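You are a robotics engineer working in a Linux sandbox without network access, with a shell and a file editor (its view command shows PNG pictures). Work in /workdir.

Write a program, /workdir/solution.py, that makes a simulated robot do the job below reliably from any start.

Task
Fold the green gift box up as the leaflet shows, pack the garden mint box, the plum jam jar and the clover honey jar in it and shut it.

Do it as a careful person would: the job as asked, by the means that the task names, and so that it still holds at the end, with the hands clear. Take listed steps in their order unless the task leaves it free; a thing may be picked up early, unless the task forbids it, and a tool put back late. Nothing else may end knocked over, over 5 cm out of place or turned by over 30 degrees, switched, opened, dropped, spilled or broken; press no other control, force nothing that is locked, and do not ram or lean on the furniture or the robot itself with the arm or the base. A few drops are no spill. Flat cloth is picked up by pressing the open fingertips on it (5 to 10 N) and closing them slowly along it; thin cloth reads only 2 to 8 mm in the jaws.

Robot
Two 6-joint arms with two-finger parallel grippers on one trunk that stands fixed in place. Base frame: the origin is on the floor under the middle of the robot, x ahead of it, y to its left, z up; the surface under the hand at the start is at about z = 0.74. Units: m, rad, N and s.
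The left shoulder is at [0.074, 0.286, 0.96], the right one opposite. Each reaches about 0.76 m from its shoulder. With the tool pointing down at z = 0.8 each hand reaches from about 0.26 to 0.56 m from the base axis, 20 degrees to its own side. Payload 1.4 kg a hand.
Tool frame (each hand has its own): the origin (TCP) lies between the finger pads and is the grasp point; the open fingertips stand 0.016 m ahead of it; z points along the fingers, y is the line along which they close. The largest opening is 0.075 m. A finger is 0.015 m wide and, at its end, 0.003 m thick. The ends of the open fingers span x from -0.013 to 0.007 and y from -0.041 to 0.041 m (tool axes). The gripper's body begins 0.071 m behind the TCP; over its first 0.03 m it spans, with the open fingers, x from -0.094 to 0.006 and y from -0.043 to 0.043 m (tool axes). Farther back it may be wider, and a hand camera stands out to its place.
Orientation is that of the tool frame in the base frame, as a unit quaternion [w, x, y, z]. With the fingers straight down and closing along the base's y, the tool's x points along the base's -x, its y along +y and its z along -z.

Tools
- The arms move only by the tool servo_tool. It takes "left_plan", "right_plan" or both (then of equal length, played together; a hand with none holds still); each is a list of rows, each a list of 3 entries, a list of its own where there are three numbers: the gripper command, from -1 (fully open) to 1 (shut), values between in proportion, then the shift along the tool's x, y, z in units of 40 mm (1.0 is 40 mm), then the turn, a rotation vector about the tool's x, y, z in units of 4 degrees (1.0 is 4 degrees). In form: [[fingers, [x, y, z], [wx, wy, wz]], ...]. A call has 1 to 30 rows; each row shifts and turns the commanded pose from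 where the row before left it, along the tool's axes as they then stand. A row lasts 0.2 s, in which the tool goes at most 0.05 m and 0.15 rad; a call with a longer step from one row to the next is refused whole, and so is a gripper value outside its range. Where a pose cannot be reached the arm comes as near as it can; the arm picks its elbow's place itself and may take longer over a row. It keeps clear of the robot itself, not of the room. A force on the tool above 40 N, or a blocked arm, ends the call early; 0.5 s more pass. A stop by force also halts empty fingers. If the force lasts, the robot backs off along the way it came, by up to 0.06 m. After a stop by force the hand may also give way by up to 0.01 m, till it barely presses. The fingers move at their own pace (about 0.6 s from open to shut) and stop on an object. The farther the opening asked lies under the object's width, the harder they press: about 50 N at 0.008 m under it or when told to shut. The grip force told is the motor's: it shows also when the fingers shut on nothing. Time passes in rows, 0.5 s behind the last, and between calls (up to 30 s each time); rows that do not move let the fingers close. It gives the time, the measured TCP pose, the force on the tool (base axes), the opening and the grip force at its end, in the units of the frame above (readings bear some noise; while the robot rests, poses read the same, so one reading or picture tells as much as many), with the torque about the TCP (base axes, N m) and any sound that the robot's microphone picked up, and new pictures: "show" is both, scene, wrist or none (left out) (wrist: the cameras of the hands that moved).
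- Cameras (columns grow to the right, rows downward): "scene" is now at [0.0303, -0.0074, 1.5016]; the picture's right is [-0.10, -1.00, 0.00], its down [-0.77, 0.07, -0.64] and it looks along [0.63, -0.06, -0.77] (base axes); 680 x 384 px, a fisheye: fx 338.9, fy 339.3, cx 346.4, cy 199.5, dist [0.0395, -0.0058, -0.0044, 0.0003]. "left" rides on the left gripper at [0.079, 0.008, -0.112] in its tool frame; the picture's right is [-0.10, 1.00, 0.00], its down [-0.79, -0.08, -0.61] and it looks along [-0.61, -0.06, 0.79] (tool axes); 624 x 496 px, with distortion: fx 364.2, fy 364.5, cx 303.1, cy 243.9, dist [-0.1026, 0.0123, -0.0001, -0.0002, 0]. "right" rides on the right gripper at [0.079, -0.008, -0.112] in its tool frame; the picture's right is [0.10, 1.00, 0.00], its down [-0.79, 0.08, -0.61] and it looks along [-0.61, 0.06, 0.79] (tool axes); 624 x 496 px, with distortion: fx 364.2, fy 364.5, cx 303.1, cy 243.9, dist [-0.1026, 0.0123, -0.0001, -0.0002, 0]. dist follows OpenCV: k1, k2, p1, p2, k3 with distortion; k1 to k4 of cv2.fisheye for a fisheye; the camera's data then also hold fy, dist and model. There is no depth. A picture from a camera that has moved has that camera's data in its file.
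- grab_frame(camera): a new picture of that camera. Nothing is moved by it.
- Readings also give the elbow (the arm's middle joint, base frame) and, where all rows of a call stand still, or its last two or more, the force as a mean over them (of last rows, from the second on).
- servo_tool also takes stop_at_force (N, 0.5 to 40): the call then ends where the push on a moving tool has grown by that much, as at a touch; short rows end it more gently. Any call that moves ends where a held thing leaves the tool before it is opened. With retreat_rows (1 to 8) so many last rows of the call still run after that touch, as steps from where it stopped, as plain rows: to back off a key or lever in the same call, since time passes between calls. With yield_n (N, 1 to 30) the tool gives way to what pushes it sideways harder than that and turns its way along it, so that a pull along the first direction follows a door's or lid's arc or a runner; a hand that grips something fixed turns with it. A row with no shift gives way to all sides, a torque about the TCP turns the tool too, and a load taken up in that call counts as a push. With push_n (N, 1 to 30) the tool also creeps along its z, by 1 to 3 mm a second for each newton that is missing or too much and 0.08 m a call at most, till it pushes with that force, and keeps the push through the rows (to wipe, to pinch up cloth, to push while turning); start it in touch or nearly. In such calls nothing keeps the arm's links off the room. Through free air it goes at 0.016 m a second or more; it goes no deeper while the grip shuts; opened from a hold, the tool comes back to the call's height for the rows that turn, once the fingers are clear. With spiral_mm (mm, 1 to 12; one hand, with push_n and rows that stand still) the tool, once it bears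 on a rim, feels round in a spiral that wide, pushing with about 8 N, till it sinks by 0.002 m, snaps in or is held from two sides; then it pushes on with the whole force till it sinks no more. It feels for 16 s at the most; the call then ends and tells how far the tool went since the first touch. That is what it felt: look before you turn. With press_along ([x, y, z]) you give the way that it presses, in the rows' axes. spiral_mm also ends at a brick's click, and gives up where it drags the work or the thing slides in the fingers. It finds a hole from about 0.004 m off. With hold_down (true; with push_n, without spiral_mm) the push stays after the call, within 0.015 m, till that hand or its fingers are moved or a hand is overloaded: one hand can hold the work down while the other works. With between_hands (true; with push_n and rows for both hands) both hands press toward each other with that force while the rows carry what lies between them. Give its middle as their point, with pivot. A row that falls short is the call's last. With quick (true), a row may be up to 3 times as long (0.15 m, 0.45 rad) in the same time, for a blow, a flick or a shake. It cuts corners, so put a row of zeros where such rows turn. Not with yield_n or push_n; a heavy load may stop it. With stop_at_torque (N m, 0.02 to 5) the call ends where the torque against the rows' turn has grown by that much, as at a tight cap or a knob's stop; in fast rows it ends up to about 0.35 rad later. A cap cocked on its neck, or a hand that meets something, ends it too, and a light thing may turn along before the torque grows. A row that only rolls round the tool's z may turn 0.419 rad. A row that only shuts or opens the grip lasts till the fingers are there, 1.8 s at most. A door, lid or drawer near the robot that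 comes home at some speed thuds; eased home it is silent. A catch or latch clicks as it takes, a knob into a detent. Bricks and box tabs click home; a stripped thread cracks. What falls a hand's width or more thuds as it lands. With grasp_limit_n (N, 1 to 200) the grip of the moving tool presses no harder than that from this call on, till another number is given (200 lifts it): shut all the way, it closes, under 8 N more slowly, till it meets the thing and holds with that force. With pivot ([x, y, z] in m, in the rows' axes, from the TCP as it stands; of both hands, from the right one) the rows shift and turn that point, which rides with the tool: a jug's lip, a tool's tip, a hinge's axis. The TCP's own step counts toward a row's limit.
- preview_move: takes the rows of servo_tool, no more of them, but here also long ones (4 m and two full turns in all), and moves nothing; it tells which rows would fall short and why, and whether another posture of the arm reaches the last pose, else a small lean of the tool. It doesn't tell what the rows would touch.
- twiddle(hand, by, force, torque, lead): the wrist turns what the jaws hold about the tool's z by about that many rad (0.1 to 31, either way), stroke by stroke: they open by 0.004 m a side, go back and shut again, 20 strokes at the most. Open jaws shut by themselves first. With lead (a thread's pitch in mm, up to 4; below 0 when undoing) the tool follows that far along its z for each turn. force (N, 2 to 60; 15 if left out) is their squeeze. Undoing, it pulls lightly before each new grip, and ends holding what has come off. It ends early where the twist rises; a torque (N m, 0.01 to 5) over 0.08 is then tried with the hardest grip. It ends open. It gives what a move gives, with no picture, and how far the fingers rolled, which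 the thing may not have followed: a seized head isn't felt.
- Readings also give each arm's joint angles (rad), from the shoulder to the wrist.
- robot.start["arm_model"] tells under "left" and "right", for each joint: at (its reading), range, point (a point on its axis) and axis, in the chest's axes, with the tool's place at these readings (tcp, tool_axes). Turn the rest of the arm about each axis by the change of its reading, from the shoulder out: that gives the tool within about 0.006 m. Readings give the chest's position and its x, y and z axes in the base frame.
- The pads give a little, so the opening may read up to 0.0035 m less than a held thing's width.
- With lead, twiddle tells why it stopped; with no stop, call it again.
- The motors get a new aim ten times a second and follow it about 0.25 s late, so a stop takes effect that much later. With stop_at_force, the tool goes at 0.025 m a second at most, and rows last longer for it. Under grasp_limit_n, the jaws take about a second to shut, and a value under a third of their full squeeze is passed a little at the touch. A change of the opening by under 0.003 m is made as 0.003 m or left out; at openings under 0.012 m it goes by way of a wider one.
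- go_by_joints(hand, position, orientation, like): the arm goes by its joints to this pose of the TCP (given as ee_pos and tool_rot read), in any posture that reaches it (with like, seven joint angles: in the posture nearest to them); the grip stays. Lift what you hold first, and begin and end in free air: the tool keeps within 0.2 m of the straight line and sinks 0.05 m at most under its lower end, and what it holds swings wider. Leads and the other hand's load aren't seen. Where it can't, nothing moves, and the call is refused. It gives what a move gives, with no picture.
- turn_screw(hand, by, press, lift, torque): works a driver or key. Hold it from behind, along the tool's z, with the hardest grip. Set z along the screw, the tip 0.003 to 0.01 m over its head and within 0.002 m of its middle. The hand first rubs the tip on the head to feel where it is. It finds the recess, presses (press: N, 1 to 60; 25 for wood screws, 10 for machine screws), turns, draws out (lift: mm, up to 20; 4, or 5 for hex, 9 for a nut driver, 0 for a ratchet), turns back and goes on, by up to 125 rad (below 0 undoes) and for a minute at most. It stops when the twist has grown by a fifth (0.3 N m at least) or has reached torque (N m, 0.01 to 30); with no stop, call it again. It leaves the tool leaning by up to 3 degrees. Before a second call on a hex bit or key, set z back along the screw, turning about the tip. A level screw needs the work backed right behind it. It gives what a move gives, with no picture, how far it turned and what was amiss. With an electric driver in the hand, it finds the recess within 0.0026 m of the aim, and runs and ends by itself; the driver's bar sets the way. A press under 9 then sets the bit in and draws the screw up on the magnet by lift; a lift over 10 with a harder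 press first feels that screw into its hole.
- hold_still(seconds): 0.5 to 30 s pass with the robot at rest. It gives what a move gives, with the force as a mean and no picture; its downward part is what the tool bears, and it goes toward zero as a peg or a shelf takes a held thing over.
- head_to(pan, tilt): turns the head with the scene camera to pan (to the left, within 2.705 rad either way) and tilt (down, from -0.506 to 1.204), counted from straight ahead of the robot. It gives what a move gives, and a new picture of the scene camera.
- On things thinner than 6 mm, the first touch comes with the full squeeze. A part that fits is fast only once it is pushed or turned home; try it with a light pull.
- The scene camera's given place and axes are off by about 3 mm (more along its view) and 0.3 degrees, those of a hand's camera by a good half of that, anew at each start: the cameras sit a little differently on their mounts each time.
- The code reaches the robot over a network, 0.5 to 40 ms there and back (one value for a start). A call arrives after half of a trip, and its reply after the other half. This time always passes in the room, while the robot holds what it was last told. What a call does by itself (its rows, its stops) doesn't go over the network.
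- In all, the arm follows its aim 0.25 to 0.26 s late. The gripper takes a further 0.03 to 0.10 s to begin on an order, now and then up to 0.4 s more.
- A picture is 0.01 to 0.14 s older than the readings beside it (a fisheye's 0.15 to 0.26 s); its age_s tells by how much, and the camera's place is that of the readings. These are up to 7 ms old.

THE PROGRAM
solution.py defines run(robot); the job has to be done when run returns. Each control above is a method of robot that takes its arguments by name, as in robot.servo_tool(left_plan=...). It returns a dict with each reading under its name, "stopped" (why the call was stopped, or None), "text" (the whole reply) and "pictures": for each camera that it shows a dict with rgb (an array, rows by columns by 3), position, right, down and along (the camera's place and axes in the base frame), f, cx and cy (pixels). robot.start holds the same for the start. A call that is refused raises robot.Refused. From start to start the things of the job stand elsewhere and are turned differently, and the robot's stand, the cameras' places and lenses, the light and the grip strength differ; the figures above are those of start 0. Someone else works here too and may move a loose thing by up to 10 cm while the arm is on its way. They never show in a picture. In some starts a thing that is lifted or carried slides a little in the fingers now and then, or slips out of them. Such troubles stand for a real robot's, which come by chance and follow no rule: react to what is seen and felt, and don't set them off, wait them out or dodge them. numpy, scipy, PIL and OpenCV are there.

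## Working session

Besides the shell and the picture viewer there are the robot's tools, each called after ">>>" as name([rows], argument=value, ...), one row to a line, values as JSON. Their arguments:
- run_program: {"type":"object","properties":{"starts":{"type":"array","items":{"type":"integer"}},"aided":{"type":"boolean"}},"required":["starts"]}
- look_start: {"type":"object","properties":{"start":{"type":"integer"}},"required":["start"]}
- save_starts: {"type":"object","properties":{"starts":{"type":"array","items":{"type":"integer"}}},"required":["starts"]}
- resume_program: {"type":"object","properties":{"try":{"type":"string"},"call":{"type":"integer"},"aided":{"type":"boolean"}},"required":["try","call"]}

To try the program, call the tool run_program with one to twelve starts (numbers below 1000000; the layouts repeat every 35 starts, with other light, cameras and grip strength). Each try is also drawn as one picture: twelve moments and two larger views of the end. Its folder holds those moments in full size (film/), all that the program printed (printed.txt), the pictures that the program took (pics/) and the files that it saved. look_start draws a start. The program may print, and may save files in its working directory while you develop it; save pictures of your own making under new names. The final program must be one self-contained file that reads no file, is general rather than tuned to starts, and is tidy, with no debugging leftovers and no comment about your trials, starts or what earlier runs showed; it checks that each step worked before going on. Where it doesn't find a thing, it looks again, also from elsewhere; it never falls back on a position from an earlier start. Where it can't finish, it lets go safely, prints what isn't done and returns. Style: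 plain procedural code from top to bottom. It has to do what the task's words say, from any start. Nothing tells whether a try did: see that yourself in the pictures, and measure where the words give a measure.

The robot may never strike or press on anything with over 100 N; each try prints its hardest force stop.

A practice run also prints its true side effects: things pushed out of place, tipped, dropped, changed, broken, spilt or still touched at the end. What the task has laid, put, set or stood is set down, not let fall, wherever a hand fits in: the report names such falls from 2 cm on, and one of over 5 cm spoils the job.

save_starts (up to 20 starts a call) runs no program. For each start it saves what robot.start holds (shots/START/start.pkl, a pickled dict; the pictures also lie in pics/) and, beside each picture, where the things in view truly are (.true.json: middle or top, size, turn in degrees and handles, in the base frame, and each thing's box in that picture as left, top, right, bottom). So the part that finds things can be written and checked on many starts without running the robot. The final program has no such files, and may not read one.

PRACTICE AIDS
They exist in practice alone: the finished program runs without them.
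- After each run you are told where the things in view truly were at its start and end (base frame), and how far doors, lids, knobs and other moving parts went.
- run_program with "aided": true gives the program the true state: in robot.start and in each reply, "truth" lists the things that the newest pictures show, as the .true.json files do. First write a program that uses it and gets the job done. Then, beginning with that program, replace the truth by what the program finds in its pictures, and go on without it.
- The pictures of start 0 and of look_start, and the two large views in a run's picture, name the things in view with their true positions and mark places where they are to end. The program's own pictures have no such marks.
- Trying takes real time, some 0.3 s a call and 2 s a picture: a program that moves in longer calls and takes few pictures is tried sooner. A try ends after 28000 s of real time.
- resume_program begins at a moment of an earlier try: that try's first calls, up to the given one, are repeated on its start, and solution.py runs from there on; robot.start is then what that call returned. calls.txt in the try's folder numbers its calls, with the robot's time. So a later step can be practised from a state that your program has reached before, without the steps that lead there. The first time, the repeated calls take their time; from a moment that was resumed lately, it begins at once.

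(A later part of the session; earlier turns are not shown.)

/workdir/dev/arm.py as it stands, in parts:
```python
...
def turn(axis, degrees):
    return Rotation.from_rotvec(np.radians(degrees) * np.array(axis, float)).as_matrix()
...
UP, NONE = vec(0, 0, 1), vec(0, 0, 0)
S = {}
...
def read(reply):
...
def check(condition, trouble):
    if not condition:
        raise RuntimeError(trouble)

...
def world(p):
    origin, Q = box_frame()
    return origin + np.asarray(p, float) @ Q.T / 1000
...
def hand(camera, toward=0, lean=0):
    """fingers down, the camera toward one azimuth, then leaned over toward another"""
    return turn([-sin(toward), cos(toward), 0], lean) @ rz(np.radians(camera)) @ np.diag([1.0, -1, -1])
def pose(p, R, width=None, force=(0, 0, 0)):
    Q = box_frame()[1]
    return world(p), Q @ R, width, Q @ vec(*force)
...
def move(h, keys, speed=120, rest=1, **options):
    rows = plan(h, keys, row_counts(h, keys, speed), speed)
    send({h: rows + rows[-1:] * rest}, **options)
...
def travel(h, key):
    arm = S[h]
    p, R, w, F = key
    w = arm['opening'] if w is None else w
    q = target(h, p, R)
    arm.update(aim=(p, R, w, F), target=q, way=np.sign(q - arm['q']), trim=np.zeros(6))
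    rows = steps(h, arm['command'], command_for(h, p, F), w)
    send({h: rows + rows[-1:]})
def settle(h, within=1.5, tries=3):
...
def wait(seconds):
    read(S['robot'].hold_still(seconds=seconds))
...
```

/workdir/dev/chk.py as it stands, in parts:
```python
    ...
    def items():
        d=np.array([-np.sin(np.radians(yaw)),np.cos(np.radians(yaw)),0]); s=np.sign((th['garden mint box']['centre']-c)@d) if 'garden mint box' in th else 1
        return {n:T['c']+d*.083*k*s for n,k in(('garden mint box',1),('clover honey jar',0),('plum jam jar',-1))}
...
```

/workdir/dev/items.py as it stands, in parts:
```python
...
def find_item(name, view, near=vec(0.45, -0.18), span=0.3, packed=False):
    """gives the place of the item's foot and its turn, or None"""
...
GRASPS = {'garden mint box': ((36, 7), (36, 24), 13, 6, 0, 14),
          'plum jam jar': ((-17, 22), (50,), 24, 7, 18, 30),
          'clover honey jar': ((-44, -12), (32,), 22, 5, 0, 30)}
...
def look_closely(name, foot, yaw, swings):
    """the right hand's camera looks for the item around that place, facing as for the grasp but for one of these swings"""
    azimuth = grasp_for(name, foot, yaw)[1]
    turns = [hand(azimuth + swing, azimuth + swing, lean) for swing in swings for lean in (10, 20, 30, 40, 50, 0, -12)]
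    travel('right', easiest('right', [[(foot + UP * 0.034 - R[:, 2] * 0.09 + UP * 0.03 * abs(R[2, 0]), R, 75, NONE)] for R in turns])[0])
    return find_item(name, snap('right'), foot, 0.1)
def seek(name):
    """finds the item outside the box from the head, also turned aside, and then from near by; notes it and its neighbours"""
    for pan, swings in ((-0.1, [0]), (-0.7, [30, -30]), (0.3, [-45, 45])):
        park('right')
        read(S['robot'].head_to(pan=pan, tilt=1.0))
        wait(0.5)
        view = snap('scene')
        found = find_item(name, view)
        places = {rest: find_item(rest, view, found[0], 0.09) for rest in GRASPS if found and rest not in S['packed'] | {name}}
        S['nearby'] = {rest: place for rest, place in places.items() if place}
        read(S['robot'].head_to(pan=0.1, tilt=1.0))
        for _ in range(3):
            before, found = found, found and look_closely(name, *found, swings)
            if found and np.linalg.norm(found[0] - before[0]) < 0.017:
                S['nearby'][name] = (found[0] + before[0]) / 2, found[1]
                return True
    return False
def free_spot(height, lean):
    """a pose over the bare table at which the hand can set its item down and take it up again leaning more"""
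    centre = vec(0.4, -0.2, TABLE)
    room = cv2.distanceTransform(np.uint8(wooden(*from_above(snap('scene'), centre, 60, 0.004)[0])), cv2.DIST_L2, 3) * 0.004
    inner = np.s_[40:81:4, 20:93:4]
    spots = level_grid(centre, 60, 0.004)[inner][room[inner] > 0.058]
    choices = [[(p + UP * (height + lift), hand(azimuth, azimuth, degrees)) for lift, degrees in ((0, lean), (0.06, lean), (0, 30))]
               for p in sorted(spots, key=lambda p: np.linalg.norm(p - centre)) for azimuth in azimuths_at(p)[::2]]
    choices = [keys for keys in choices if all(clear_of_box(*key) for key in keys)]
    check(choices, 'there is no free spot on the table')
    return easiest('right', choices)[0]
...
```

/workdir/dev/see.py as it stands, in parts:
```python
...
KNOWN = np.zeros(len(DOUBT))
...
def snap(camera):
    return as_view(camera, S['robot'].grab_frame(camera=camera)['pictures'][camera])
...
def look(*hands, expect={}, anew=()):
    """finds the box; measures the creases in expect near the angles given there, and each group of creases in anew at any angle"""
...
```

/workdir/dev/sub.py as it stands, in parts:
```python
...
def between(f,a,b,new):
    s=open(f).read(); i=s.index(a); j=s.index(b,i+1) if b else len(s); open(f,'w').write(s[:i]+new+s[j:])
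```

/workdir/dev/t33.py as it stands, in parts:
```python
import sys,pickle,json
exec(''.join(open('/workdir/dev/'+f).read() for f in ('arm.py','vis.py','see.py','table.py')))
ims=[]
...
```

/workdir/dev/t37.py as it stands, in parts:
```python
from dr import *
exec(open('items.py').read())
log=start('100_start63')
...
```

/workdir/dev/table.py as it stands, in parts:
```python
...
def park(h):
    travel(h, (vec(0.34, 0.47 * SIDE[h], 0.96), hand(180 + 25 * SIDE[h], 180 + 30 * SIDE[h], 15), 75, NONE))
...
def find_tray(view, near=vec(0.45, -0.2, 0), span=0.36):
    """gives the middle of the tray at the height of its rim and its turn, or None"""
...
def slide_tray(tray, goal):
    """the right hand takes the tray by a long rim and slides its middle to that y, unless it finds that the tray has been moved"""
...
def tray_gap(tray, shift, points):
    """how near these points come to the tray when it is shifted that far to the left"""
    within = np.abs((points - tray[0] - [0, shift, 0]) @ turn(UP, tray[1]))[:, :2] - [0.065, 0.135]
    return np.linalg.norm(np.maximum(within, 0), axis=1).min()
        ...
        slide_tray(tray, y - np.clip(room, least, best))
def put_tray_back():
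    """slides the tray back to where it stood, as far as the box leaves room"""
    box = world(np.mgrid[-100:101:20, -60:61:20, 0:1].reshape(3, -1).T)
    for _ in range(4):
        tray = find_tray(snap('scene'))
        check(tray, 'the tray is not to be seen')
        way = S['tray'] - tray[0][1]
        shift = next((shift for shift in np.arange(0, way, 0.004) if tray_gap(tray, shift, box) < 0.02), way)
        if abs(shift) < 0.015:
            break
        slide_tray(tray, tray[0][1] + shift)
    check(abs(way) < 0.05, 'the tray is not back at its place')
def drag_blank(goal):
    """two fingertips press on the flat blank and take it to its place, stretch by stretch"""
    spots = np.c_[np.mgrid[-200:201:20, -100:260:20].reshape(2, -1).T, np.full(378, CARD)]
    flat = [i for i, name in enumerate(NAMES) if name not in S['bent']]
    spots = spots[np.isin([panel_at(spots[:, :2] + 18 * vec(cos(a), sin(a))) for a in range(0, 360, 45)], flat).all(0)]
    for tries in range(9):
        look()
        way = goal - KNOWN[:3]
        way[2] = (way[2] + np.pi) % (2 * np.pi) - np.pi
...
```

View /workdir/dev/t.jpg

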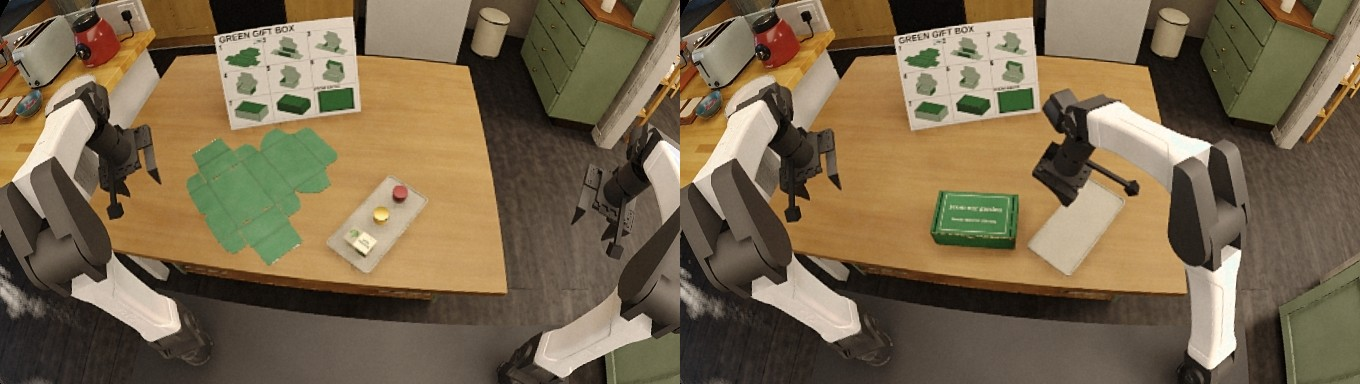

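```bash
cd /workdir/dev && cat fold.py
```

```text
# ---------------------------------------------------------------- holding and carrying
def other(h):
    return 'left' if h == 'right' else 'right'
def own(h, R):
    """an orientation meant for the right side of the box, as the hand h needs it on its own side"""
    return R if h == 'right' else np.diag([-1, 1, 1]) @ R @ np.diag([1, -1, 1])
def across(h, v):
    return vec(*v) * [-SIDE[h], 1, 1]
def sided(h, p, R, width, force=NONE):
    return pose(across(h, p), own(h, R), width, across(h, force))
def finger(h, p, R, width, which, force=NONE):
    """like sided, but p is the straight edge of one fingertip, the one on the side 'which'"""
    return sided(h, vec(*p) - R @ [7, np.sign(R[:, 1] @ which) * width / 2, 0], R, width, force)
def stand_by(h, width=0):
    keys = [sided(h, p, hand(-25, -25, lean), width) for p in ((215, 15, 135), (215, -40, 135), (215, 70, 135)) for lean in (15, 35)]
    travel(h, max(keys, key=lambda key: min(0.1, margin_at(h, key))))
def withdraw(h):
    """eases off, lets go, and backs the hand out along its fingers and upward"""
    p, R = ease_off(h)
    width = min(75, S[h]['width'] + 20) if S[h]['width'] > 1 else 0
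    move(h, [(p, R, width, NONE)], rest=3, grasp_limit_n=200)
    back = -R[:, 2] * (0.06 if R[2, 2] < -0.5 else 0.1)
    back[0] = max(back[0], min(0, 0.2 - np.min(p[0] + HULL @ R[0])))
    for place in (p + back / 2 + UP * 0.005, p + back, p + back + UP * np.clip(TABLE + 0.15 - p[2] - back[2], 0, 0.1)):
        if margin_at(h, (place, R)) > -0.05:
            move(h, [(place, R, width, NONE)], speed=70)
def persist(step, *arguments, hands=SIDE, creases=()):
    """does a step; after a mishap these hands back off, the box and these creases are measured afresh, and the step is begun anew"""
    for tries_left in (2, 1, 0):
        try:
            return step(*arguments)
        except RuntimeError as trouble:
            if not tries_left:
                raise
            print('Trying again, as', trouble)
            for h in SIDE:
                if h not in hands:
                    move(h, [S[h]['aim']])
            for h in hands:
                withdraw(h)
                if S['bent']:
                    stand_by(h, 40)
                else:
                    park(h)
            look(*hands, anew=creases)
def hold_base(h, p, R, newtons):
    """shut fingertips hold the base down"""
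    travel(h, sided(h, vec(*p, 100) - R[:, 2] * [40, 40, 0], R, 0))
    look(h)
    move(h, [sided(h, (*p, 16), R, 0)])
    settle(h, 2.5)
    move(h, [sided(h, (*p, 3), R, 0, -3 * UP)], speed=30)
    bear(h, newtons)
def brace(h, x, y):
    """the holding hand adds this push along the table"""
    p, R, w, F = S[h]['aim']
    move(h, [(p, R, w, box_frame()[1] @ vec(x, y, F[2]))], rest=0)
def let_go(h, width=30, height=0.09):
    p, R, w, F = S[h]['aim']
    move(h, [(p, R, w, NONE)], rest=0)
    if width:
        move(h, [(p, R, width, NONE)], rest=2, grasp_limit_n=200)
    move(h, [(p + UP * 0.03, R, width, NONE), (p + UP * height - R[:, 2] * [0.04, 0.04, 0], R, width, NONE)])
def carry(h, goal):
    """slides the box, which this hand grips by a wall, to that place on the table"""
    for _ in range(3):
        look()
        way = goal - KNOWN[:3]
        if np.abs(way / [0.007, 0.012, 0.05]).max() < 1:
            return
        (_, _, w, F), (p, R), origin = S[h]['aim'], tip(h), box_frame()[0]
        p[2] = S[h]['aim'][0][2]
        keys = [(origin + [*way[:2] * t, 0.004] + rz(way[2] * t) @ (p - origin), rz(way[2] * t) @ R, w, NONE) for t in np.linspace(0, 1, 5)]
        move(h, keys, speed=60)
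        settle(h, 3, 2)
        move(h, [(keys[-1][0] - UP * 0.004, keys[-1][1], w, F)], speed=60)
        KNOWN[:3] = goal
    look()
    check(np.abs((goal - KNOWN[:3]) / [0.02, 0.03, 0.15]).max() < 1, 'the box does not follow the hand')

# ---------------------------------------------------------------- bending the creases of the flat blank
def springs_back_to(most):
    return 0.66 * most - 12
def pinch(name, at, most, wanted):
    """one fingertip holds the card down at a crease while the other lifts the panel by its edge, till it stays that far up"""
    h, camera, leans, squeeze, inset = ('right', 0, (38,), 12, 7) if name == 'front' else ('left', -90, (0, 8, 16, 24, 32), 9, 5)
    _, _, out, outline = PANELS[name]
    o = vec(cos(out), sin(out), 0)
    length = np.max((np.array(outline) - at) @ o[:2])
    start = length + 12
    def key(R, d, degrees, z=3, gap=start, width=start, press=0):
        T = turn([-o[1], o[0], 0], -degrees)
        return pose(vec(*at, z) - o * d + T @ (o * gap / 2 + UP * 7 * max(0, -R[2, 0])), T @ R, width, -UP * press)
    above = easiest(h, [[key(hand(camera, camera, lean), 5, a, z) for a, z in ((-3, 70), (-3, 3), (most, 3))] for lean in leans])[0]
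    R, likely = turn([-o[1], o[0], 0], -3) @ box_frame()[1].T @ above[1], angle(name)
    travel(h, above)
    for _ in range(6):
        look(h, expect={name: likely})
        raised = max(0, angle(name))
        if raised > wanted:
            return
        tilt = next((a for a in range(most, 38, -3) if margin_at(h, key(R, 5, a)) > 0.12), 38)
        move(h, [key(R, inset, -3, 45), key(R, inset, -3, 14)])
        settle(h)
        move(h, [key(R, inset, -3, press=4)], speed=30)
        press = bear(h, 12 + squeeze)
        d = max(inset - 2, start / 2 - (local(tip(h)[0]) - vec(*at, 0)) @ o)
        move(h, [key(R, d, -3, gap=length * cos(raised) + d, width=0, press=press)], rest=5, grasp_limit_n=squeeze + 5)
        gap = S[h]['width'] + 2
        if gap > 0.7 * length:
            move(h, [key(R, d, a, gap=gap - 2 * sin(a), width=0, press=press) for a in np.linspace(2, tilt, 10)], speed=60, rest=2, grasp_limit_n=squeeze)
            move(h, [key(R, d, tilt * part, gap=gap, width=0, press=press * part) for part in np.linspace(1, 0.6, 4)], speed=80, rest=0)
            move(h, [key(R, d, tilt * 0.6, press=press / 3)], rest=2, grasp_limit_n=200)
            move(h, [key(R, d, tilt * 0.4, 15), key(R, d, 0, 20), key(R, d, 0, 80)])
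            likely = springs_back_to(raised + tilt)
        else:
            move(h, [key(R, d, -3, 6), key(R, d, 0, 80)], grasp_limit_n=200)
    raise RuntimeError('the %s does not stay bent' % name)
def fold_back_ear(side):
    """the left hand raises a back ear, takes it by its faces and bends it over till it stays upright"""
    h, name, most = 'left', side + ' back ear', 148
    pinch(name, across(side, (94.9, 86, 0))[:2], 58, 32)
    def key(degrees, r, width, press=0):
        R = turn([0, -SIDE[side], 0], 90 - degrees) @ hand(-90, -90, 41)
        return pose(across(side, (94.9 + r * cos(degrees), 97, 1.5 + r * sin(degrees))), R, width, -UP * press)
    for _ in range(3):
        first = np.clip(angle(name) + 10, 50, 90)
        travel(h, key(first + 8, 100, 40))
        move(h, [key(first, 65, 40)])
        settle(h)
        move(h, [key(first, 28, 30)], speed=60)
        move(h, [key(first, 28, 0)], rest=5, grasp_limit_n=30)
        move(h, [key(a, 28, 0, 7) for a in np.linspace(first + 4, most, 8)], speed=90)
        wait(5)
        move(h, [key(a, 28, 0, 5) for a in (120, 92)])
        move(h, [key(90, 30, 30)], rest=2, grasp_limit_n=200)
        move(h, [key(90, 110, 50)])
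        look(h, expect={name: 86})
        if angle(name) > 79:
            return
        most = min(162, most + 8)
    check(angle(name) > 72, 'the %s does not stay up' % name)
def bend_flaps():
    stand_by('left', 72)
    for name, at, tilt, wanted in (('right inner', (168.2, 0), 55, 13), ('left inner', (-168.2, 0), 55, 13), ('left wing', (-87.1, 190), 52, 14)):
        persist(pinch, name, at, tilt, wanted, hands=['left'], creases=[[name]])
def fold_back_ears():
    for side in ('right', 'left'):
        persist(fold_back_ear, side, hands=['left'], creases=[[side + ' back ear']])
    stand_by('left', 75)

# ---------------------------------------------------------------- front wall and front ears
def behind(wall, x, degrees, r):
    """a point on the outer face of the front (-1) or back (+1) wall"""
    return vec(x, wall * (59 + r * cos(degrees) + 1.5 * sin(degrees)), 1.5 + r * sin(degrees) - 1.5 * cos(degrees))
def spring(wall, degrees, r):
    """the push that the crease of that wall takes"""
    return vec(0, -wall * sin(degrees), cos(degrees)) * (100 + 1.6 * degrees) / r
def on_front(degrees, push=1, shift=NONE):
    """the right hand astride the front wall: its outer finger rides on the wall's edge, and later pushes on its face"""
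    r, width, lean, below, more = (np.interp(degrees, (21, 35, 50, 65, 85, 100, 120, 135, 156), values) for values in (
        (62.6, 62.6, 62.6, 62.6, 62.6, 47, 47, 49, 50), (75, 75, 75, 75, 60, 45, 40, 32, 24), (4, 6, 9, 13, 17, 22, 26, 28, 28),
        (17, 17, 18, 18, 17, 0, 0, 0, 0), (0, 0, 0, 0, 0, 1, 1, 1.3, 1.7)))
    force = spring(-1, degrees, 52) * more if more else vec(0, 3.7, 1.3 * (30 < degrees < 60))
    return finger('right', behind(-1, -14, degrees, r) - UP * below + shift, turn([1, 0, 0], lean) @ hand(0, 0, 43), width, [0, -1, 0], force * push)
def raise_front():
    h, most = 'right', 150
    stand_by(h, 72)
    pinch('front', (60, -59), 50, 29)
    stand_by(h, 75)
    stand_by('left')
    hold_base('left', (79, 32), hand(-12, -12, 37), 27)
    for _ in range(3):
        first = angle('front')
        travel(h, on_front(first, 0, (0, -7, 80)))
        look(h)
        move(h, [on_front(first, 0, (0, -7, 0))])
        settle(h)
        brace('left', 0, -3)
        for stretch in ((first, 35, 50, 65, 85), (100,), (120,), (135, most)):
            move(h, [on_front(a, 1 if first < 55 else min(1, (a - first) / 50)) for a in stretch if a >= first], speed=50)
            settle(h, 2.5)
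        wait(10)
        truth() #DEV
        brace('left', 0, 0)
        move(h, [on_front(120, 0, (0, -3, 0)), on_front(100, 0, (0, -5, 0)), on_front(85, 0, (0, -12, 0)), on_front(85, 0, (0, -12, 60))])
        look(h, expect={'front': 89, 'left front ear': -28, 'right front ear': -28})
        if not 72 < angle('front') < 84:
            break
    check(angle('front') > 81, 'the front wall does not stay up')
    stand_by(h)
    let_go('left', 0)
    stand_by('left')
def grip_front(h):
    def key(r, width, press=0):
        return sided(h, behind(-1, 58, angle('front'), r) + [0, 1.5, 0], turn([1, 0, 0], 90 - angle('front')) @ hand(0, 0, 32), width, -UP * press)
    travel(h, key(115, 40))
    look(h)
    move(h, [key(38, 36)])
    settle(h)
    move(h, [key(38, 0)], rest=5, grasp_limit_n=25)
    check(1 < S[h]['width'] < 8, 'the front wall is not in the %s hand' % h)
    believe({'front': 86})
    move(h, [key(38, 0, 14)])
def fold_front_ear(h):
    """shut fingertips sweep the ear in, while the other hand holds the front wall"""
    name, most = h + ' front ear', 148
    grip_front(other(h))
    carry(other(h), workplace(-60 if h == 'right' else -68))
    def key(degrees, r=38, push=1, gap=0, lift=0):
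        along, normal = vec(cos(degrees), sin(degrees), 0), vec(sin(degrees), -cos(degrees), 0)
        p = turn([1, 0, 0], 4) @ (vec(94.9, 0, 24 + lift) + along * r + normal * (6 + gap)) + [0, -59, 1.5]
        return sided(h, p, hand(-12, -8, 36), 0, -normal * 100 / r * push)
    for _ in range(3):
        first = angle(name)
        travel(h, key(first, 45, 0, 24, 70))
        move(h, [key(first, 38, 0, 20)], rest=0)
        move(h, [key(a) for a in np.linspace(first, most, 11)], speed=70)
        settle(h, 2.5, 2)
        wait(8)
        truth() #DEV
        move(h, [key(a, push=0) for a in (125, 105, 85, 65)] + [key(55, 50, 0, 25, 25), key(40, 50, 0, 25, 80)])
        look(h, expect={name: 88})
        if angle(name) > 81:
            break
        most = min(162, most + 8)
    check(angle(name) > 79, 'the %s does not stay in' % name)
    stand_by(h, 40)
    if h == 'left':
        carry('right', workplace(-46))
    let_go(other(h))
    stand_by(other(h))
def fold_front():
    persist(raise_front, creases=[['front'], ['left front ear'], ['right front ear']])
def fold_front_ears():
    for h in ('right', 'left'):
        persist(fold_front_ear, h, creases=[['front'], [h + ' front ear']])

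# ---------------------------------------------------------------- back wall and side walls
def on_lid(degrees, x, width, dip=0, above=0, push=0, press=0, pitch=None):
    """the left hand at the lid's side, its lower finger at the outer face of the lid or its wing"""
    pitch = np.interp(degrees, (20, 37, 50, 65, 77), (-20, 2, 11, 19, 22)) if pitch is None else pitch
    R = turn([1, 0, 0], degrees - 90) @ turn(UP, -dip) @ hand(0, 0, 90 - pitch)
    inward = vec(0, -sin(degrees), cos(degrees))
    p = behind(1, x, degrees, 121) + inward * (above + 1.5 * (width == 0))
    return finger('left', p, R, width, -inward, spring(1, degrees, 121) * push - UP * press)
def on_wing_root(degrees, width=0, push=1):
    dip = np.interp(degrees, (0, 24, 50, 77), (28, 25, 14, 6))
    return on_lid(degrees, 102, width, dip, 15 * np.tan(np.radians(dip)), push)
def hold_lid(degrees):
    """the left hand, which has the lid by its side, tips it up to that angle and bears down on it"""
    move('left', [on_lid(degrees, 2.6 - local(tip('left')[0])[0], 0, press=4)], speed=60)
    settle('left', 2.5)
def grip_wing():
    """the left hand's lower finger feels for the table, goes just above it under the raised wing, and the jaws take that"""
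    h = 'left'
    look(h, expect={'left wing': angle('left wing')})
    back, dip = max(0, angle('back')), np.clip(angle('left wing') + 6, 28, 42)
    def low(x, above, press=0):
        return on_lid(back, x, 40, dip, above, press=press)
    move(h, [low(165, 9)])
    settle(h, 2.5)
    level = -5
    if back < 8:
        move(h, [low(165, 3, 3)], speed=30)
        bear(h, 5)
        level = (tip(h)[0] - low(165, 0)[0])[2] * 1000 + 5
    move(h, [low(165, level)], speed=40)
    settle(h, 2)
    move(h, [low(128, level), low(102, max(level, 7))], speed=40)
    settle(h, 3)
    move(h, [low(102, 8)[:2] + (8, NONE), on_wing_root(back + 1, push=0)], speed=60, rest=4, grasp_limit_n=30)
    return S[h]['width'] > 1
def raise_back():
    """the left hand lifts the lid by its wing, which brings the back wall up, and takes hold of the lid"""
    h = 'left'
    hold_base('right', (-5, 30), hand(0, -30, 36), 16)
    for _ in range(3):
        travel(h, on_lid(max(0, angle('back')), 175, 40, 28, 80))
        if grip_wing():
            first = angle('back')
            move(h, [on_wing_root(max(a, first), push=push) for a, push in ((4, 2), (14, 2), (22, 1))], speed=70)
            settle(h, 3)
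            move(h, [on_wing_root(max(a, first)) for a in (22, 30, 37, 50, 65, 77, 90)], speed=60, grasp_limit_n=8)
            settle(h, 3)
            move(h, [on_wing_root(a, push=0) for a in (77, 56)], speed=60)
            look(expect={'back': 54, 'left wing': 8})
            move(h, [on_wing_root(56, 22, 0)], rest=2)
            move(h, [on_lid(56, 73, 22, 11)], speed=50)
            settle(h, 3)
            move(h, [on_lid(a, 73, 22, dip, push=0.5) for a, dip in ((66, 6), (77, 2))], speed=60)
            move(h, [on_lid(77, 73, 0, push=0.5)], rest=5, grasp_limit_n=30)
            look(expect={'back': 72, 'lid': 5, 'left wing': 3})
            if S[h]['width'] > 1 and angle('back') > 62:
                let_go('right', 0, 0.11)
                stand_by('right')
                hold_lid(77)
                carry(h, workplace(-46))
                return
        release_lid()
        look(h, expect={'back': 25, 'left wing': 25})
    raise RuntimeError('the back wall does not come up')
def on_inner(outer, inner, r):
    """a point on the outside of the right inner wall, and the direction into it"""
    top = max(0, min(inner / 2, inner - 22))
    R, t = folded({'right outer': outer, 'right top': top, 'right inner': inner - top})['right inner']
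    return R @ [168.2 + r, 20, 0] + t, R[:, 2]
def at_side(h, p, lean, width, force=NONE, pitch=30, which=-1):
    return finger(h, p, turn([0, 1, 0], lean) @ hand(-90, -90, pitch), width, [which, 0, 0], force)
def raise_outer(h):
    """the jaws take the inner wall by its faces and lift the outer wall with it, which breaks that crease in"""
    def key(outer, inner, width, force=NONE, shift=NONE):
        slope = max(58, outer + inner)
        p = np.maximum(on_inner(outer, inner, 60.3)[0] - 20 * vec(cos(slope), 0.7, sin(slope)), (0, 0, 7))
        return at_side(h, p + shift, 90 - slope, width, force, 33, 1)
    outer, inner = max(0, angle(h + ' outer')), angle(h + ' inner')
    travel(h, key(outer, inner, 40, shift=(26, 0, 70)))
    look(h)
    move(h, [key(outer, inner, 40, shift=(24, 0, 2))])
    settle(h)
    steep = max(inner, 60 - outer)
    move(h, [key(outer, inner, 40)] + [key(outer, a, 40, (-2.5, 0, 0)) for a in np.linspace(inner, steep, 4)], speed=50)
    move(h, [key(outer, steep, 14, (-2, 0, -1))], speed=40)
    settle(h, 2.5, 2)
    truth() #DEV
    move(h, [key(outer, steep, 0, (-2, 0, 0))], rest=5, grasp_limit_n=40)
    check(1 < S[h]['width'] < 8, 'the %s inner wall is not in the hand' % h)
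    move(h, [key(o, i, 0, (-4, 0, 1 - o / 25)) for o, i in ((14, 66), (30, 68), (48, 56), (62, 42), (76, 30)) if o > outer], speed=50)
    wait(2)
    truth() #DEV
    move(h, [key(60, 34, 0), key(43, 36, 0)], speed=60)
    move(h, [key(43, 36, 30, shift=(15, 0, 0))], speed=50, rest=2, grasp_limit_n=200)
    move(h, [key(43, 36, 30, shift=shift) for shift in ((20, -8, 42), (95, -8, 42))])
    look(h, expect={h + ' outer': 44, h + ' inner': 30})
    check(angle(h + ' outer') > 25, 'the %s outer wall does not stay up' % h)
def roll_side(h):
    """one finger rolls the inner wall over the ears, while the other keeps the outer wall upright"""
    def push(outer, inner, lean, width, gap=0):
        p, n = on_inner(outer, inner, 43)
        return at_side(h, p - (3 + gap) * n, lean, width, NONE if gap else 3.3 * n if outer < 90 else (-1, 0, -3.3), np.interp(inner, (35, 150), (44, 50)))
    outer, inner = angle(h + ' outer'), angle(h + ' inner')
    travel(h, push(outer, inner, 32, 60, 55))
    move(h, [push(outer, inner, 32, 60, 10)])
    settle(h)
    stations = [(o, max(i, inner), *more) for o, i, *more in ((55, 40, 32, 60), (72, 48, 32, 60), (88, 62, 30, 60), (90, 86, 24, 59)) if o > min(outer, 89)]
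    move(h, [push(outer, inner, 32, 60)] + [push(*station) for station in stations], speed=50, grasp_limit_n=15)
    look(expect={h + ' outer': 84, h + ' inner': 84})
    check(angle(h + ' outer') > 68, 'the %s outer wall does not come up' % h)
    if h == 'right':
        hold_lid(101)
        look(expect={'back': 88, 'lid': 10})
    move(h, [push(90, 110, 14, 54), push(90, 130, 6, 42), push(90, 150, 0, 30)], speed=50, grasp_limit_n=15)
    believe({h + ' front ear': 90, h + ' back ear': 90, h + ' outer': 90, h + ' inner': 150})
    check(tip(h)[0][2] - S[h]['aim'][0][2] < 0.014, 'the %s inner wall does not go down' % h)
def latch_side(h):
    """the palm presses the double wall down while the jaws line its tabs up with the slots, till they click"""
    def clamp(width, press, z=16, rest=3, grip=200):
        move(h, [at_side(h, (95 - width / 2, 20, z), 0, width, -UP * press, 50)], speed=40, rest=rest, grasp_limit_n=grip)
    look()
    S[h]['contact'], S['clicks'] = vec(0.007, 0, -0.083), 0
    clamp(0, 0, 34, 5)
    check(5 < S[h]['width'] < 14, 'the %s wall is not between the jaws' % h)
    clamp(34, 0, 34, 1)
    clamp(34, 6)
    light = bear(h, 9)
    for newtons in (30, 35, 35):
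        check(local(tip(h)[0])[2] < 36, 'the hand does not sit down on the %s wall' % h)
        clamp(34, light)
        hard = bear(h, newtons)
        clamp(34, hard, rest=15)
        clamp(34, light - 3, rest=1)
        clamp(0, light - 3, rest=5)
        clamp(0, hard - 6, rest=2)
        hard = bear(h, newtons)
        for width, grip, rest in ((0, 12, 2), (0, 5, 12), (16, 30, 8)):
            clamp(width, hard, rest=rest, grip=grip)
        if S['clicks'] > 1:
            break
    move(h, [at_side(h, (84, 20, 28), 0, 24, pitch=50)], speed=30, rest=2, grasp_limit_n=200)
    S[h]['contact'] = NONE
    move(h, [at_side(h, (80, 0, 90), 0, 30, pitch=40), at_side(h, (175, -12, 105), 0, 30, pitch=35)])
    check(S['clicks'], 'the %s tabs have not clicked' % h)
    S['locked'] |= {h + ' ' + part for part in ('outer', 'top', 'inner', 'front ear', 'back ear')}
    believe(dict.fromkeys(S['locked'], 90))
    S['bent'] -= S['locked']
def lid_point(x, lid, s, off=0):
    return vec(x, 60 - s * sin(lid) + off * cos(lid), 64.5 + s * cos(lid) + off * sin(lid))
def on_wing(h, degrees, gap=0, push=1, d=32, face=1):
    """shut fingertips behind (face 1) or before (face -1) the upright lid's wing"""
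    along, normal = vec(cos(degrees), -sin(degrees), 0), vec(sin(degrees), cos(degrees), 0) * face
    toward = np.interp(degrees, (0, 40, 140), (-12, -22, -90))
    R = hand(toward, toward, np.interp(degrees, (0, 140), (42, 56)))
    return sided(h, lid_point(87.1, angle('lid'), 52) + along * d + normal * (5 + gap), R, 0, -normal * 3.5 * push)
def bend_wing_back():
    """the left wing is pushed back, out of the way of the rising inner wall"""
    h, name = 'left', 'left wing'
    for most in (-24, -34, -44):
        first = angle(name)
        if first < -2:
            return
        travel(h, on_wing(h, first, 22, 0, 90, -1))
        move(h, [on_wing(h, first, 18, 0, 34, -1)])
        settle(h, 2.5)
        move(h, [on_wing(h, a, 0, 1, 34, -1) for a in np.linspace(first, most, 4)], speed=50, rest=8)
        truth() #DEV
        move(h, [on_wing(h, 0, 15, 0, d, -1) for d in (34, 90)])
        look(h, expect={'lid': 0, name: -6})
    check(angle(name) < 2, 'the left wing stays in the way')
def fold_side(h):
    if h == 'left':
        bend_wing_back()
        brace('right', -3, 0)
    if angle(h + ' outer') < 25:
        raise_outer(h)
    roll_side(h)
    if h == 'left':
        brace('right', 0, 0)
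    latch_side(h)
def grip_side(h, y=-12, pitch=30, press=12):
    travel(h, at_side(h, (75, y - 20, 110), 0, 40, pitch=pitch))
    look(h)
    move(h, [at_side(h, (76, y, 32), 0, 38, pitch=pitch)])
    settle(h)
    move(h, [at_side(h, (95, y, 32), 0, 0, pitch=pitch)], rest=5, grasp_limit_n=30)
    check(5 < S[h]['width'] < 15, 'the %s wall is not in the hand' % h)
    move(h, [at_side(h, (95, y, 32), 0, 0, -press * UP, pitch)])
def release_side(h):
    move(h, [(*S[h]['aim'][:3], NONE)], rest=0)
    move(h, [(*S[h]['aim'][:2], 30, NONE)], rest=2, grasp_limit_n=200)
    move(h, [pose(local(S[h]['aim'][0]) + across(h, shift), box_frame()[1].T @ S[h]['aim'][1], 30) for shift in ((0, -12, 45), (90, -25, 75))])
def release_lid():
    move('left', [(*S['left']['aim'][:2], 50, NONE)], rest=3, grasp_limit_n=200)
    degrees = angle('back')
    move('left', [on_lid(degrees + 6, 165, 50, 28 * cos(degrees), pitch=np.interp(degrees, (0, 80), (-20, 52)))])
    stand_by('left')
def fold_back_and_right():
    if np.abs((workplace(-46) - KNOWN[:3]) / [0.02, 0.03, 0.15]).max() > 1:
        grip_front('right')
        carry('right', workplace(-46))
        let_go('right')
    raise_back()
    persist(fold_side, 'right', hands=['right'], creases=[['right outer', 'right inner']])
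    stand_by('right', 40)
    release_lid()
    look('left', expect={'back': 88, 'lid': 0, 'left wing': 8})
def fold_left():
    grip_side('right', press=20)
    carry('right', vec(0.41, 0.17, np.radians(-88)))
    if 'left top' not in S['locked']:
        persist(fold_side, 'left', hands=['left'], creases=[['left outer', 'left inner']])
        stand_by('left')
    carry('right', vec(0.4, 0.12, np.radians(-82)))
    release_side('right')
def fold_right_side():
    persist(fold_back_and_right, creases=[['back'], ['left wing'], ['right outer', 'right inner']])
def fold_left_side():
    persist(fold_left, creases=[['left outer', 'left inner']])
```

```bash
cd /workdir/dev && cat sub.py && python3 - <<'E'
from sub import *
between('table.py','def put_tray_back():','def drag_blank(goal):','''def push_box_left(way):
    """the right hand's open fingertips push the shut box that far along the table"""
    h, R, end = 'right', hand(0, 0, 30), 104 - way * 1000
    travel(h, pose((130, 0, 110), R, 60))
    move(h, [pose((122, 0, 32), R, 60)])
    settle(h)
    move(h, [pose((end, 0, 32), R, 60, (-2, 0, 0))], speed=40)
    move(h, [pose((end + 20, 0, 34), R, 60), pose((end + 35, 0, 120), R, 60)])
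    KNOWN[:2] = world((-way * 1000, 0, 0))[:2]
    park(h)
def put_tray_back():
    """slides the tray back to where it stood, after pushing the box out of its way"""
    for _ in range(5):
        tray = find_tray(look()[0])
        check(tray, 'the tray is not to be seen')
        way, box = S['tray'] - tray[0][1], world(np.mgrid[-100:101:20, -60:61:20, 0:1].reshape(3, -1).T)
        if abs(way) < 0.022:
            return
        short = next(shift for shift in np.arange(0, 1, 0.004) if tray_gap(tray, way - shift, box) > 0.02)
        if short > 0.01:
            push_box_left(short + 0.012)
        else:
            slide_tray(tray, S['tray'] - short)
    raise RuntimeError('the tray is not back at its place')
''')
between('items.py','def seek(name):','def free_spot(','''def scan_tray(name, tray, swings):
    """the right hand's camera looks for the item along the tray"""
    for along in (0, 0.09, -0.09) if tray else ():
        found = look_closely(name, tray[0] + turn(UP, tray[1]) @ [0, along, 0], tray[1], swings)
        if found:
            return found
def seek(name):
    """finds the item outside the box from the head, also turned aside, and then from near by; notes it and its neighbours"""
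    for pan, swings in ((-0.1, [0]), (-0.7, [30, -30]), (0.3, [-45, 45])):
        park('right')
        read(S['robot'].head_to(pan=pan, tilt=1.0))
        wait(0.5)
        view, S['nearby'] = snap('scene'), {}
        read(S['robot'].head_to(pan=0.1, tilt=1.0))
        found = find_item(name, view) or scan_tray(name, find_tray(view), swings)
        places = {rest: find_item(rest, view, found[0], 0.09) for rest in GRASPS if found and rest not in S['packed'] | {name}}
        S['nearby'] = {rest: place for rest, place in places.items() if place}
        for _ in range(3):
            before, found = found, found and look_closely(name, *found, swings)
            if found and np.linalg.norm(found[0] - before[0]) < 0.017:
                S['nearby'][name] = (found[0] + before[0]) / 2, found[1]
                return True
    return False
''')
E
grep -n "def \|^[A-Z]" see.py | cut -c1-150; cat dbg.py
```

```text
def sub(f,a,b,n=1):
    s=open(f).read(); assert s.count(a)>=1,(f,a); open(f,'w').write(s.replace(a,b) if n==0 else s.replace(a,b,n))
def between(f,a,b,new):
    s=open(f).read(); i=s.index(a); j=s.index(b,i+1) if b else len(s); open(f,'w').write(s[:i]+new+s[j:])
3:NAMES = list(PANELS)
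4:def blank_map():
10:BLANK = blank_map()
11:def panel_at(xy):
14:def blank_edges():
30:EDGE_PANEL, EDGE_POINT, EDGE_OUT, EDGE_CUT = blank_edges()
31:def carried_by(name):
33:CARRIES = np.array([[crease in carried_by(name) for crease in NAMES[1:]] for name in NAMES])
36:BOX = 2 + len(NAMES)
37:SLOT = {'scene': slice(BOX, BOX + 6), 'left': slice(BOX + 6, BOX + 36), 'right': slice(BOX + 36, BOX + 66)}
38:ARM_DOUBT = np.r_[[0.002] * 3, [0.003] * 3, [0.007] * 3, [0.01] * 3, [0.035] * 6, 0.001, 0.002, 0.002, 0.006, 0.01, 0.005, 0.001, 0.001, 0.001, 0.0
39:DOUBT = np.diag(np.r_[[0.02] * 3, [0.002] * (BOX - 3), [0.003] * 3, [0.005] * 3, ARM_DOUBT, ARM_DOUBT] ** 2)
40:KNOWN = np.zeros(len(DOUBT))
41:def angle(name):
43:def panels_in_room():
47:def wooden(red, green, blue):
51:def snap(camera):
53:def as_view(camera, picture):
63:def camera_pose(view):
78:def project(view, q):
88:def pick(image, pixels):
91:def first_hit(C, P, turns, shifts, spared):
98:def match_edges(view, reach, turns, shifts, chosen):
127:    def at(profile, k):
129:    def strength(k):
139:def fit(views, reaches, prior, free=len(KNOWN)):
168:def search_box(views, span, step, turn_span, turn_step):
186:def search_creases(views, ranges):
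197:def loosen(creases):
202:def look(*hands, expect={}, anew=()):
226:def believe(angles):

# ======== development only
import pickle, sys, traceback
np.set_printoptions(suppress=True,linewidth=200)
TN={'front wall':'front','back wall':'back','lid':'lid','tuck flap':'tuck'}
for _s in SIDE: TN.update({_s+' front ear':_s+' front ear',_s+' back ear':_s+' back ear',_s+' outer wall':_s+' outer',_s+' wall top':_s+' top',_s+' inner wall':_s+' inner',_s+' lid wing':_s+' wing'})
AB={n:''.join(w[0] for w in n.split()) if ' ' in n else {'front':'F','back':'B'}.get(n,n) for n in NAMES}
TRUE={}
class Log:
    def __init__(s, robot):
        s.r = robot; s.start = robot.start; s.Refused = robot.Refused; s.log = []; s.n = 0
        s.keep('start', {}, robot.start)
    def keep(s, name, kw, r):
        d = {k: v for k, v in r.items() if k != 'pictures'}
        d['pictures'] = {c: {k: (v if k != 'rgb' else cv2.imencode('.jpg', v[:, :, ::-1], [1, 97])[1]) for k, v in p.items()} for c, p in (r.get('pictures') or {}).items()}
        d['known']=KNOWN.copy(); d['at']=caller()
        s.log.append((s.n, name, kw, d))
        if d['pictures']:
          for t in r.get('truth',[]):
            k=t['name'].replace('green gift box','').strip()
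            if k in TN: TRUE[TN[k]]=t['now']
            else: TRUE[k or 'box']=t
    def __getattr__(s, name):
        def f(**kw):
            s.n += 1
            r = getattr(s.r, name)(**kw)
            s.keep(name, kw, r)
            for l in r.get('text','').split('\n'):
                if 'lick' in l or 'ound' in l or 'thud' in l or 'out of reach' in l: print('! #%d'%s.n,caller(),l[:150])
            if r.get('stopped'): print('! #%d'%s.n,caller(),'STOP',str(r['stopped'])[:110])
            return r
        return f
def caller():
    f=sys._getframe(); out=[]
    while f:
        n=f.f_code.co_name
        if f.f_globals is globals() and n[0]!='<' and n not in('caller','f','keep','send','move','move_both','travel','settle','bear','look','snap','wrapped','run','where','truth','wait','__init__','after_look','check'): out.append('%s:%d'%(n,f.f_lineno-f.f_code.co_firstlineno))
        f=f.f_back
    return out[0] if out else ''
def where(h,t=''):
    p,R=tip(h); Q=box_frame()[1]
    print('   m #%d'%S['robot'].n,caller(),t,h[0],local(p).round(1),'err',((p-S[h]['aim'][0])@Q*1000).round(),'F',(S[h]['force']@Q).round(),'w',round(S[h]['width'],1),S[h]['grip'])
def state(): return ' '.join('%s=%.0f'%(AB[k],v) for k,v in TRUE.items() if k in AB and abs(v)>1.5)
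def truth(*cams):
    for c in ('scene',*cams): S['robot'].grab_frame(camera=c)
    b=TRUE.get('box'); print('  T #%d'%S['robot'].n,caller(),b and (b['centre'],b['yaw'],b['tilt']),state())
def wrap(name,after):
    f=globals()[name]
    def wrapped(*a,**k):
        try: r=f(*a,**k)
        except RuntimeError as e:
            if name=='look': after(None,*a,**k)
            raise
        after(r,*a,**k); return r
    globals()[name]=wrapped
def after_look(views,*hands,expect={},anew=()):
    if anew: expect=[k for g in anew for k in g]
    b=TRUE.get('box'); e=''
    if b: e='err %.0f %.0f %.0f'%(*(KNOWN[:2]-b['centre'][:2])*1000,np.degrees(KNOWN[2])-b['yaw'])+(' TILT %d'%b['tilt'] if b['tilt']>1 else '')
    print('L #%d'%S['robot'].n,caller(),'%.0f %.0f %.0f'%(KNOWN[0]*1000,KNOWN[1]*1000,np.degrees(KNOWN[2])),e,views and ','.join('%d/%d'%(v['agree'],v['belied']) for v in views),' '.join('%s %.0f(%.0f)'%(AB[k],angle(k),TRUE.get(k,-99)) for k in expect),'|',state())
wrap('look',after_look)
wrap('move',lambda r,h,*a,**k:where(h)); wrap('move_both',lambda r,*a,**k:[where(h) for h in SIDE]); wrap('settle',lambda r,h,*a,**k:where(h,'settled')); wrap('bear',lambda r,h,*a,**k:where(h,'bear %.0f'%r))
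wrap('find_tray',lambda r,v,*a:print('tray',v and v['camera'],r,[TRUE.get('preserves tray',{}).get(k) for k in('centre','yaw')])); wrap('survey_table',lambda r:print('table',np.round(r,3)))
def after_cal(r,h,n):
    e=KNOWN[SLOT[h]]; print('cal',h[0],(e[6:9]*1000).round(),np.degrees(e[12:18]).round(1),'scene',(KNOWN[SLOT['scene']][:3]*1000).round(1),np.degrees(KNOWN[SLOT['scene']][3:]).round(2))
wrap('calibrate',after_cal)
def after_item(r,name,view,near=0,span=0,packed=False):
    t=TRUE.get(name,{}); c=t.get('centre',[0,0,0])
    print('item #%d'%S['robot'].n,name[:5],view['camera'][0],'%.2f'%S.get('score',0),r and ('err',((r[0]-c)[:2]*1000).round(),round((r[1]-t.get('yaw',0)+180)%360-180) if 'mint' in name else ''),'true',local(c).round() if packed else c,t.get('tilt'))
wrap('find_item',after_item)
def mark(name):
    S.setdefault('marks',{})[name]=pickle.dumps(({k:v for k,v in S.items() if k not in('robot','reply','marks')},KNOWN,DOUBT,TRUE))
    print('MARK',name,S['robot'].n)
def run(robot):
    robot=Log(robot)
    if 'RESUME' in globals() and len(robot.start.get('pictures',{}))<3: S.update(robot=robot,left={},right={},bent=set(),locked=set(),clicks=0); read(robot.start)
    else: begin(robot)
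    first=0
    if 'RESUME' in globals():
        for name,st in RESUME.items():
            s,k,d,t=pickle.loads(st)
            if np.abs(s['left']['q']-S['left']['q']).max()+np.abs(s['right']['q']-S['right']['q']).max()<0.04:
                S.update(s); S.setdefault('clicks',0); S.setdefault('locked',set()); S.setdefault('packed',set()); KNOWN[:]=k; DOUBT[:]=d; TRUE.update(t); first=[n for n,_ in STAGES].index(name[0])+1
    old=sys.stdout; sys.stdout=open('out.txt','w')
    try:
        for name,f in STAGES[first:]:
            f(); mark(name)
            if name==LAST: break
    except Exception: traceback.print_exc(file=sys.stdout); print(traceback.format_exc().split('\n')[-2][:150],file=old)
    finally:
        pickle.dump(robot.log,open('log.pkl','wb')); pickle.dump(S.get('marks',{}),open('marks.pkl','wb')); sys.stdout.close(); sys.stdout=old
```

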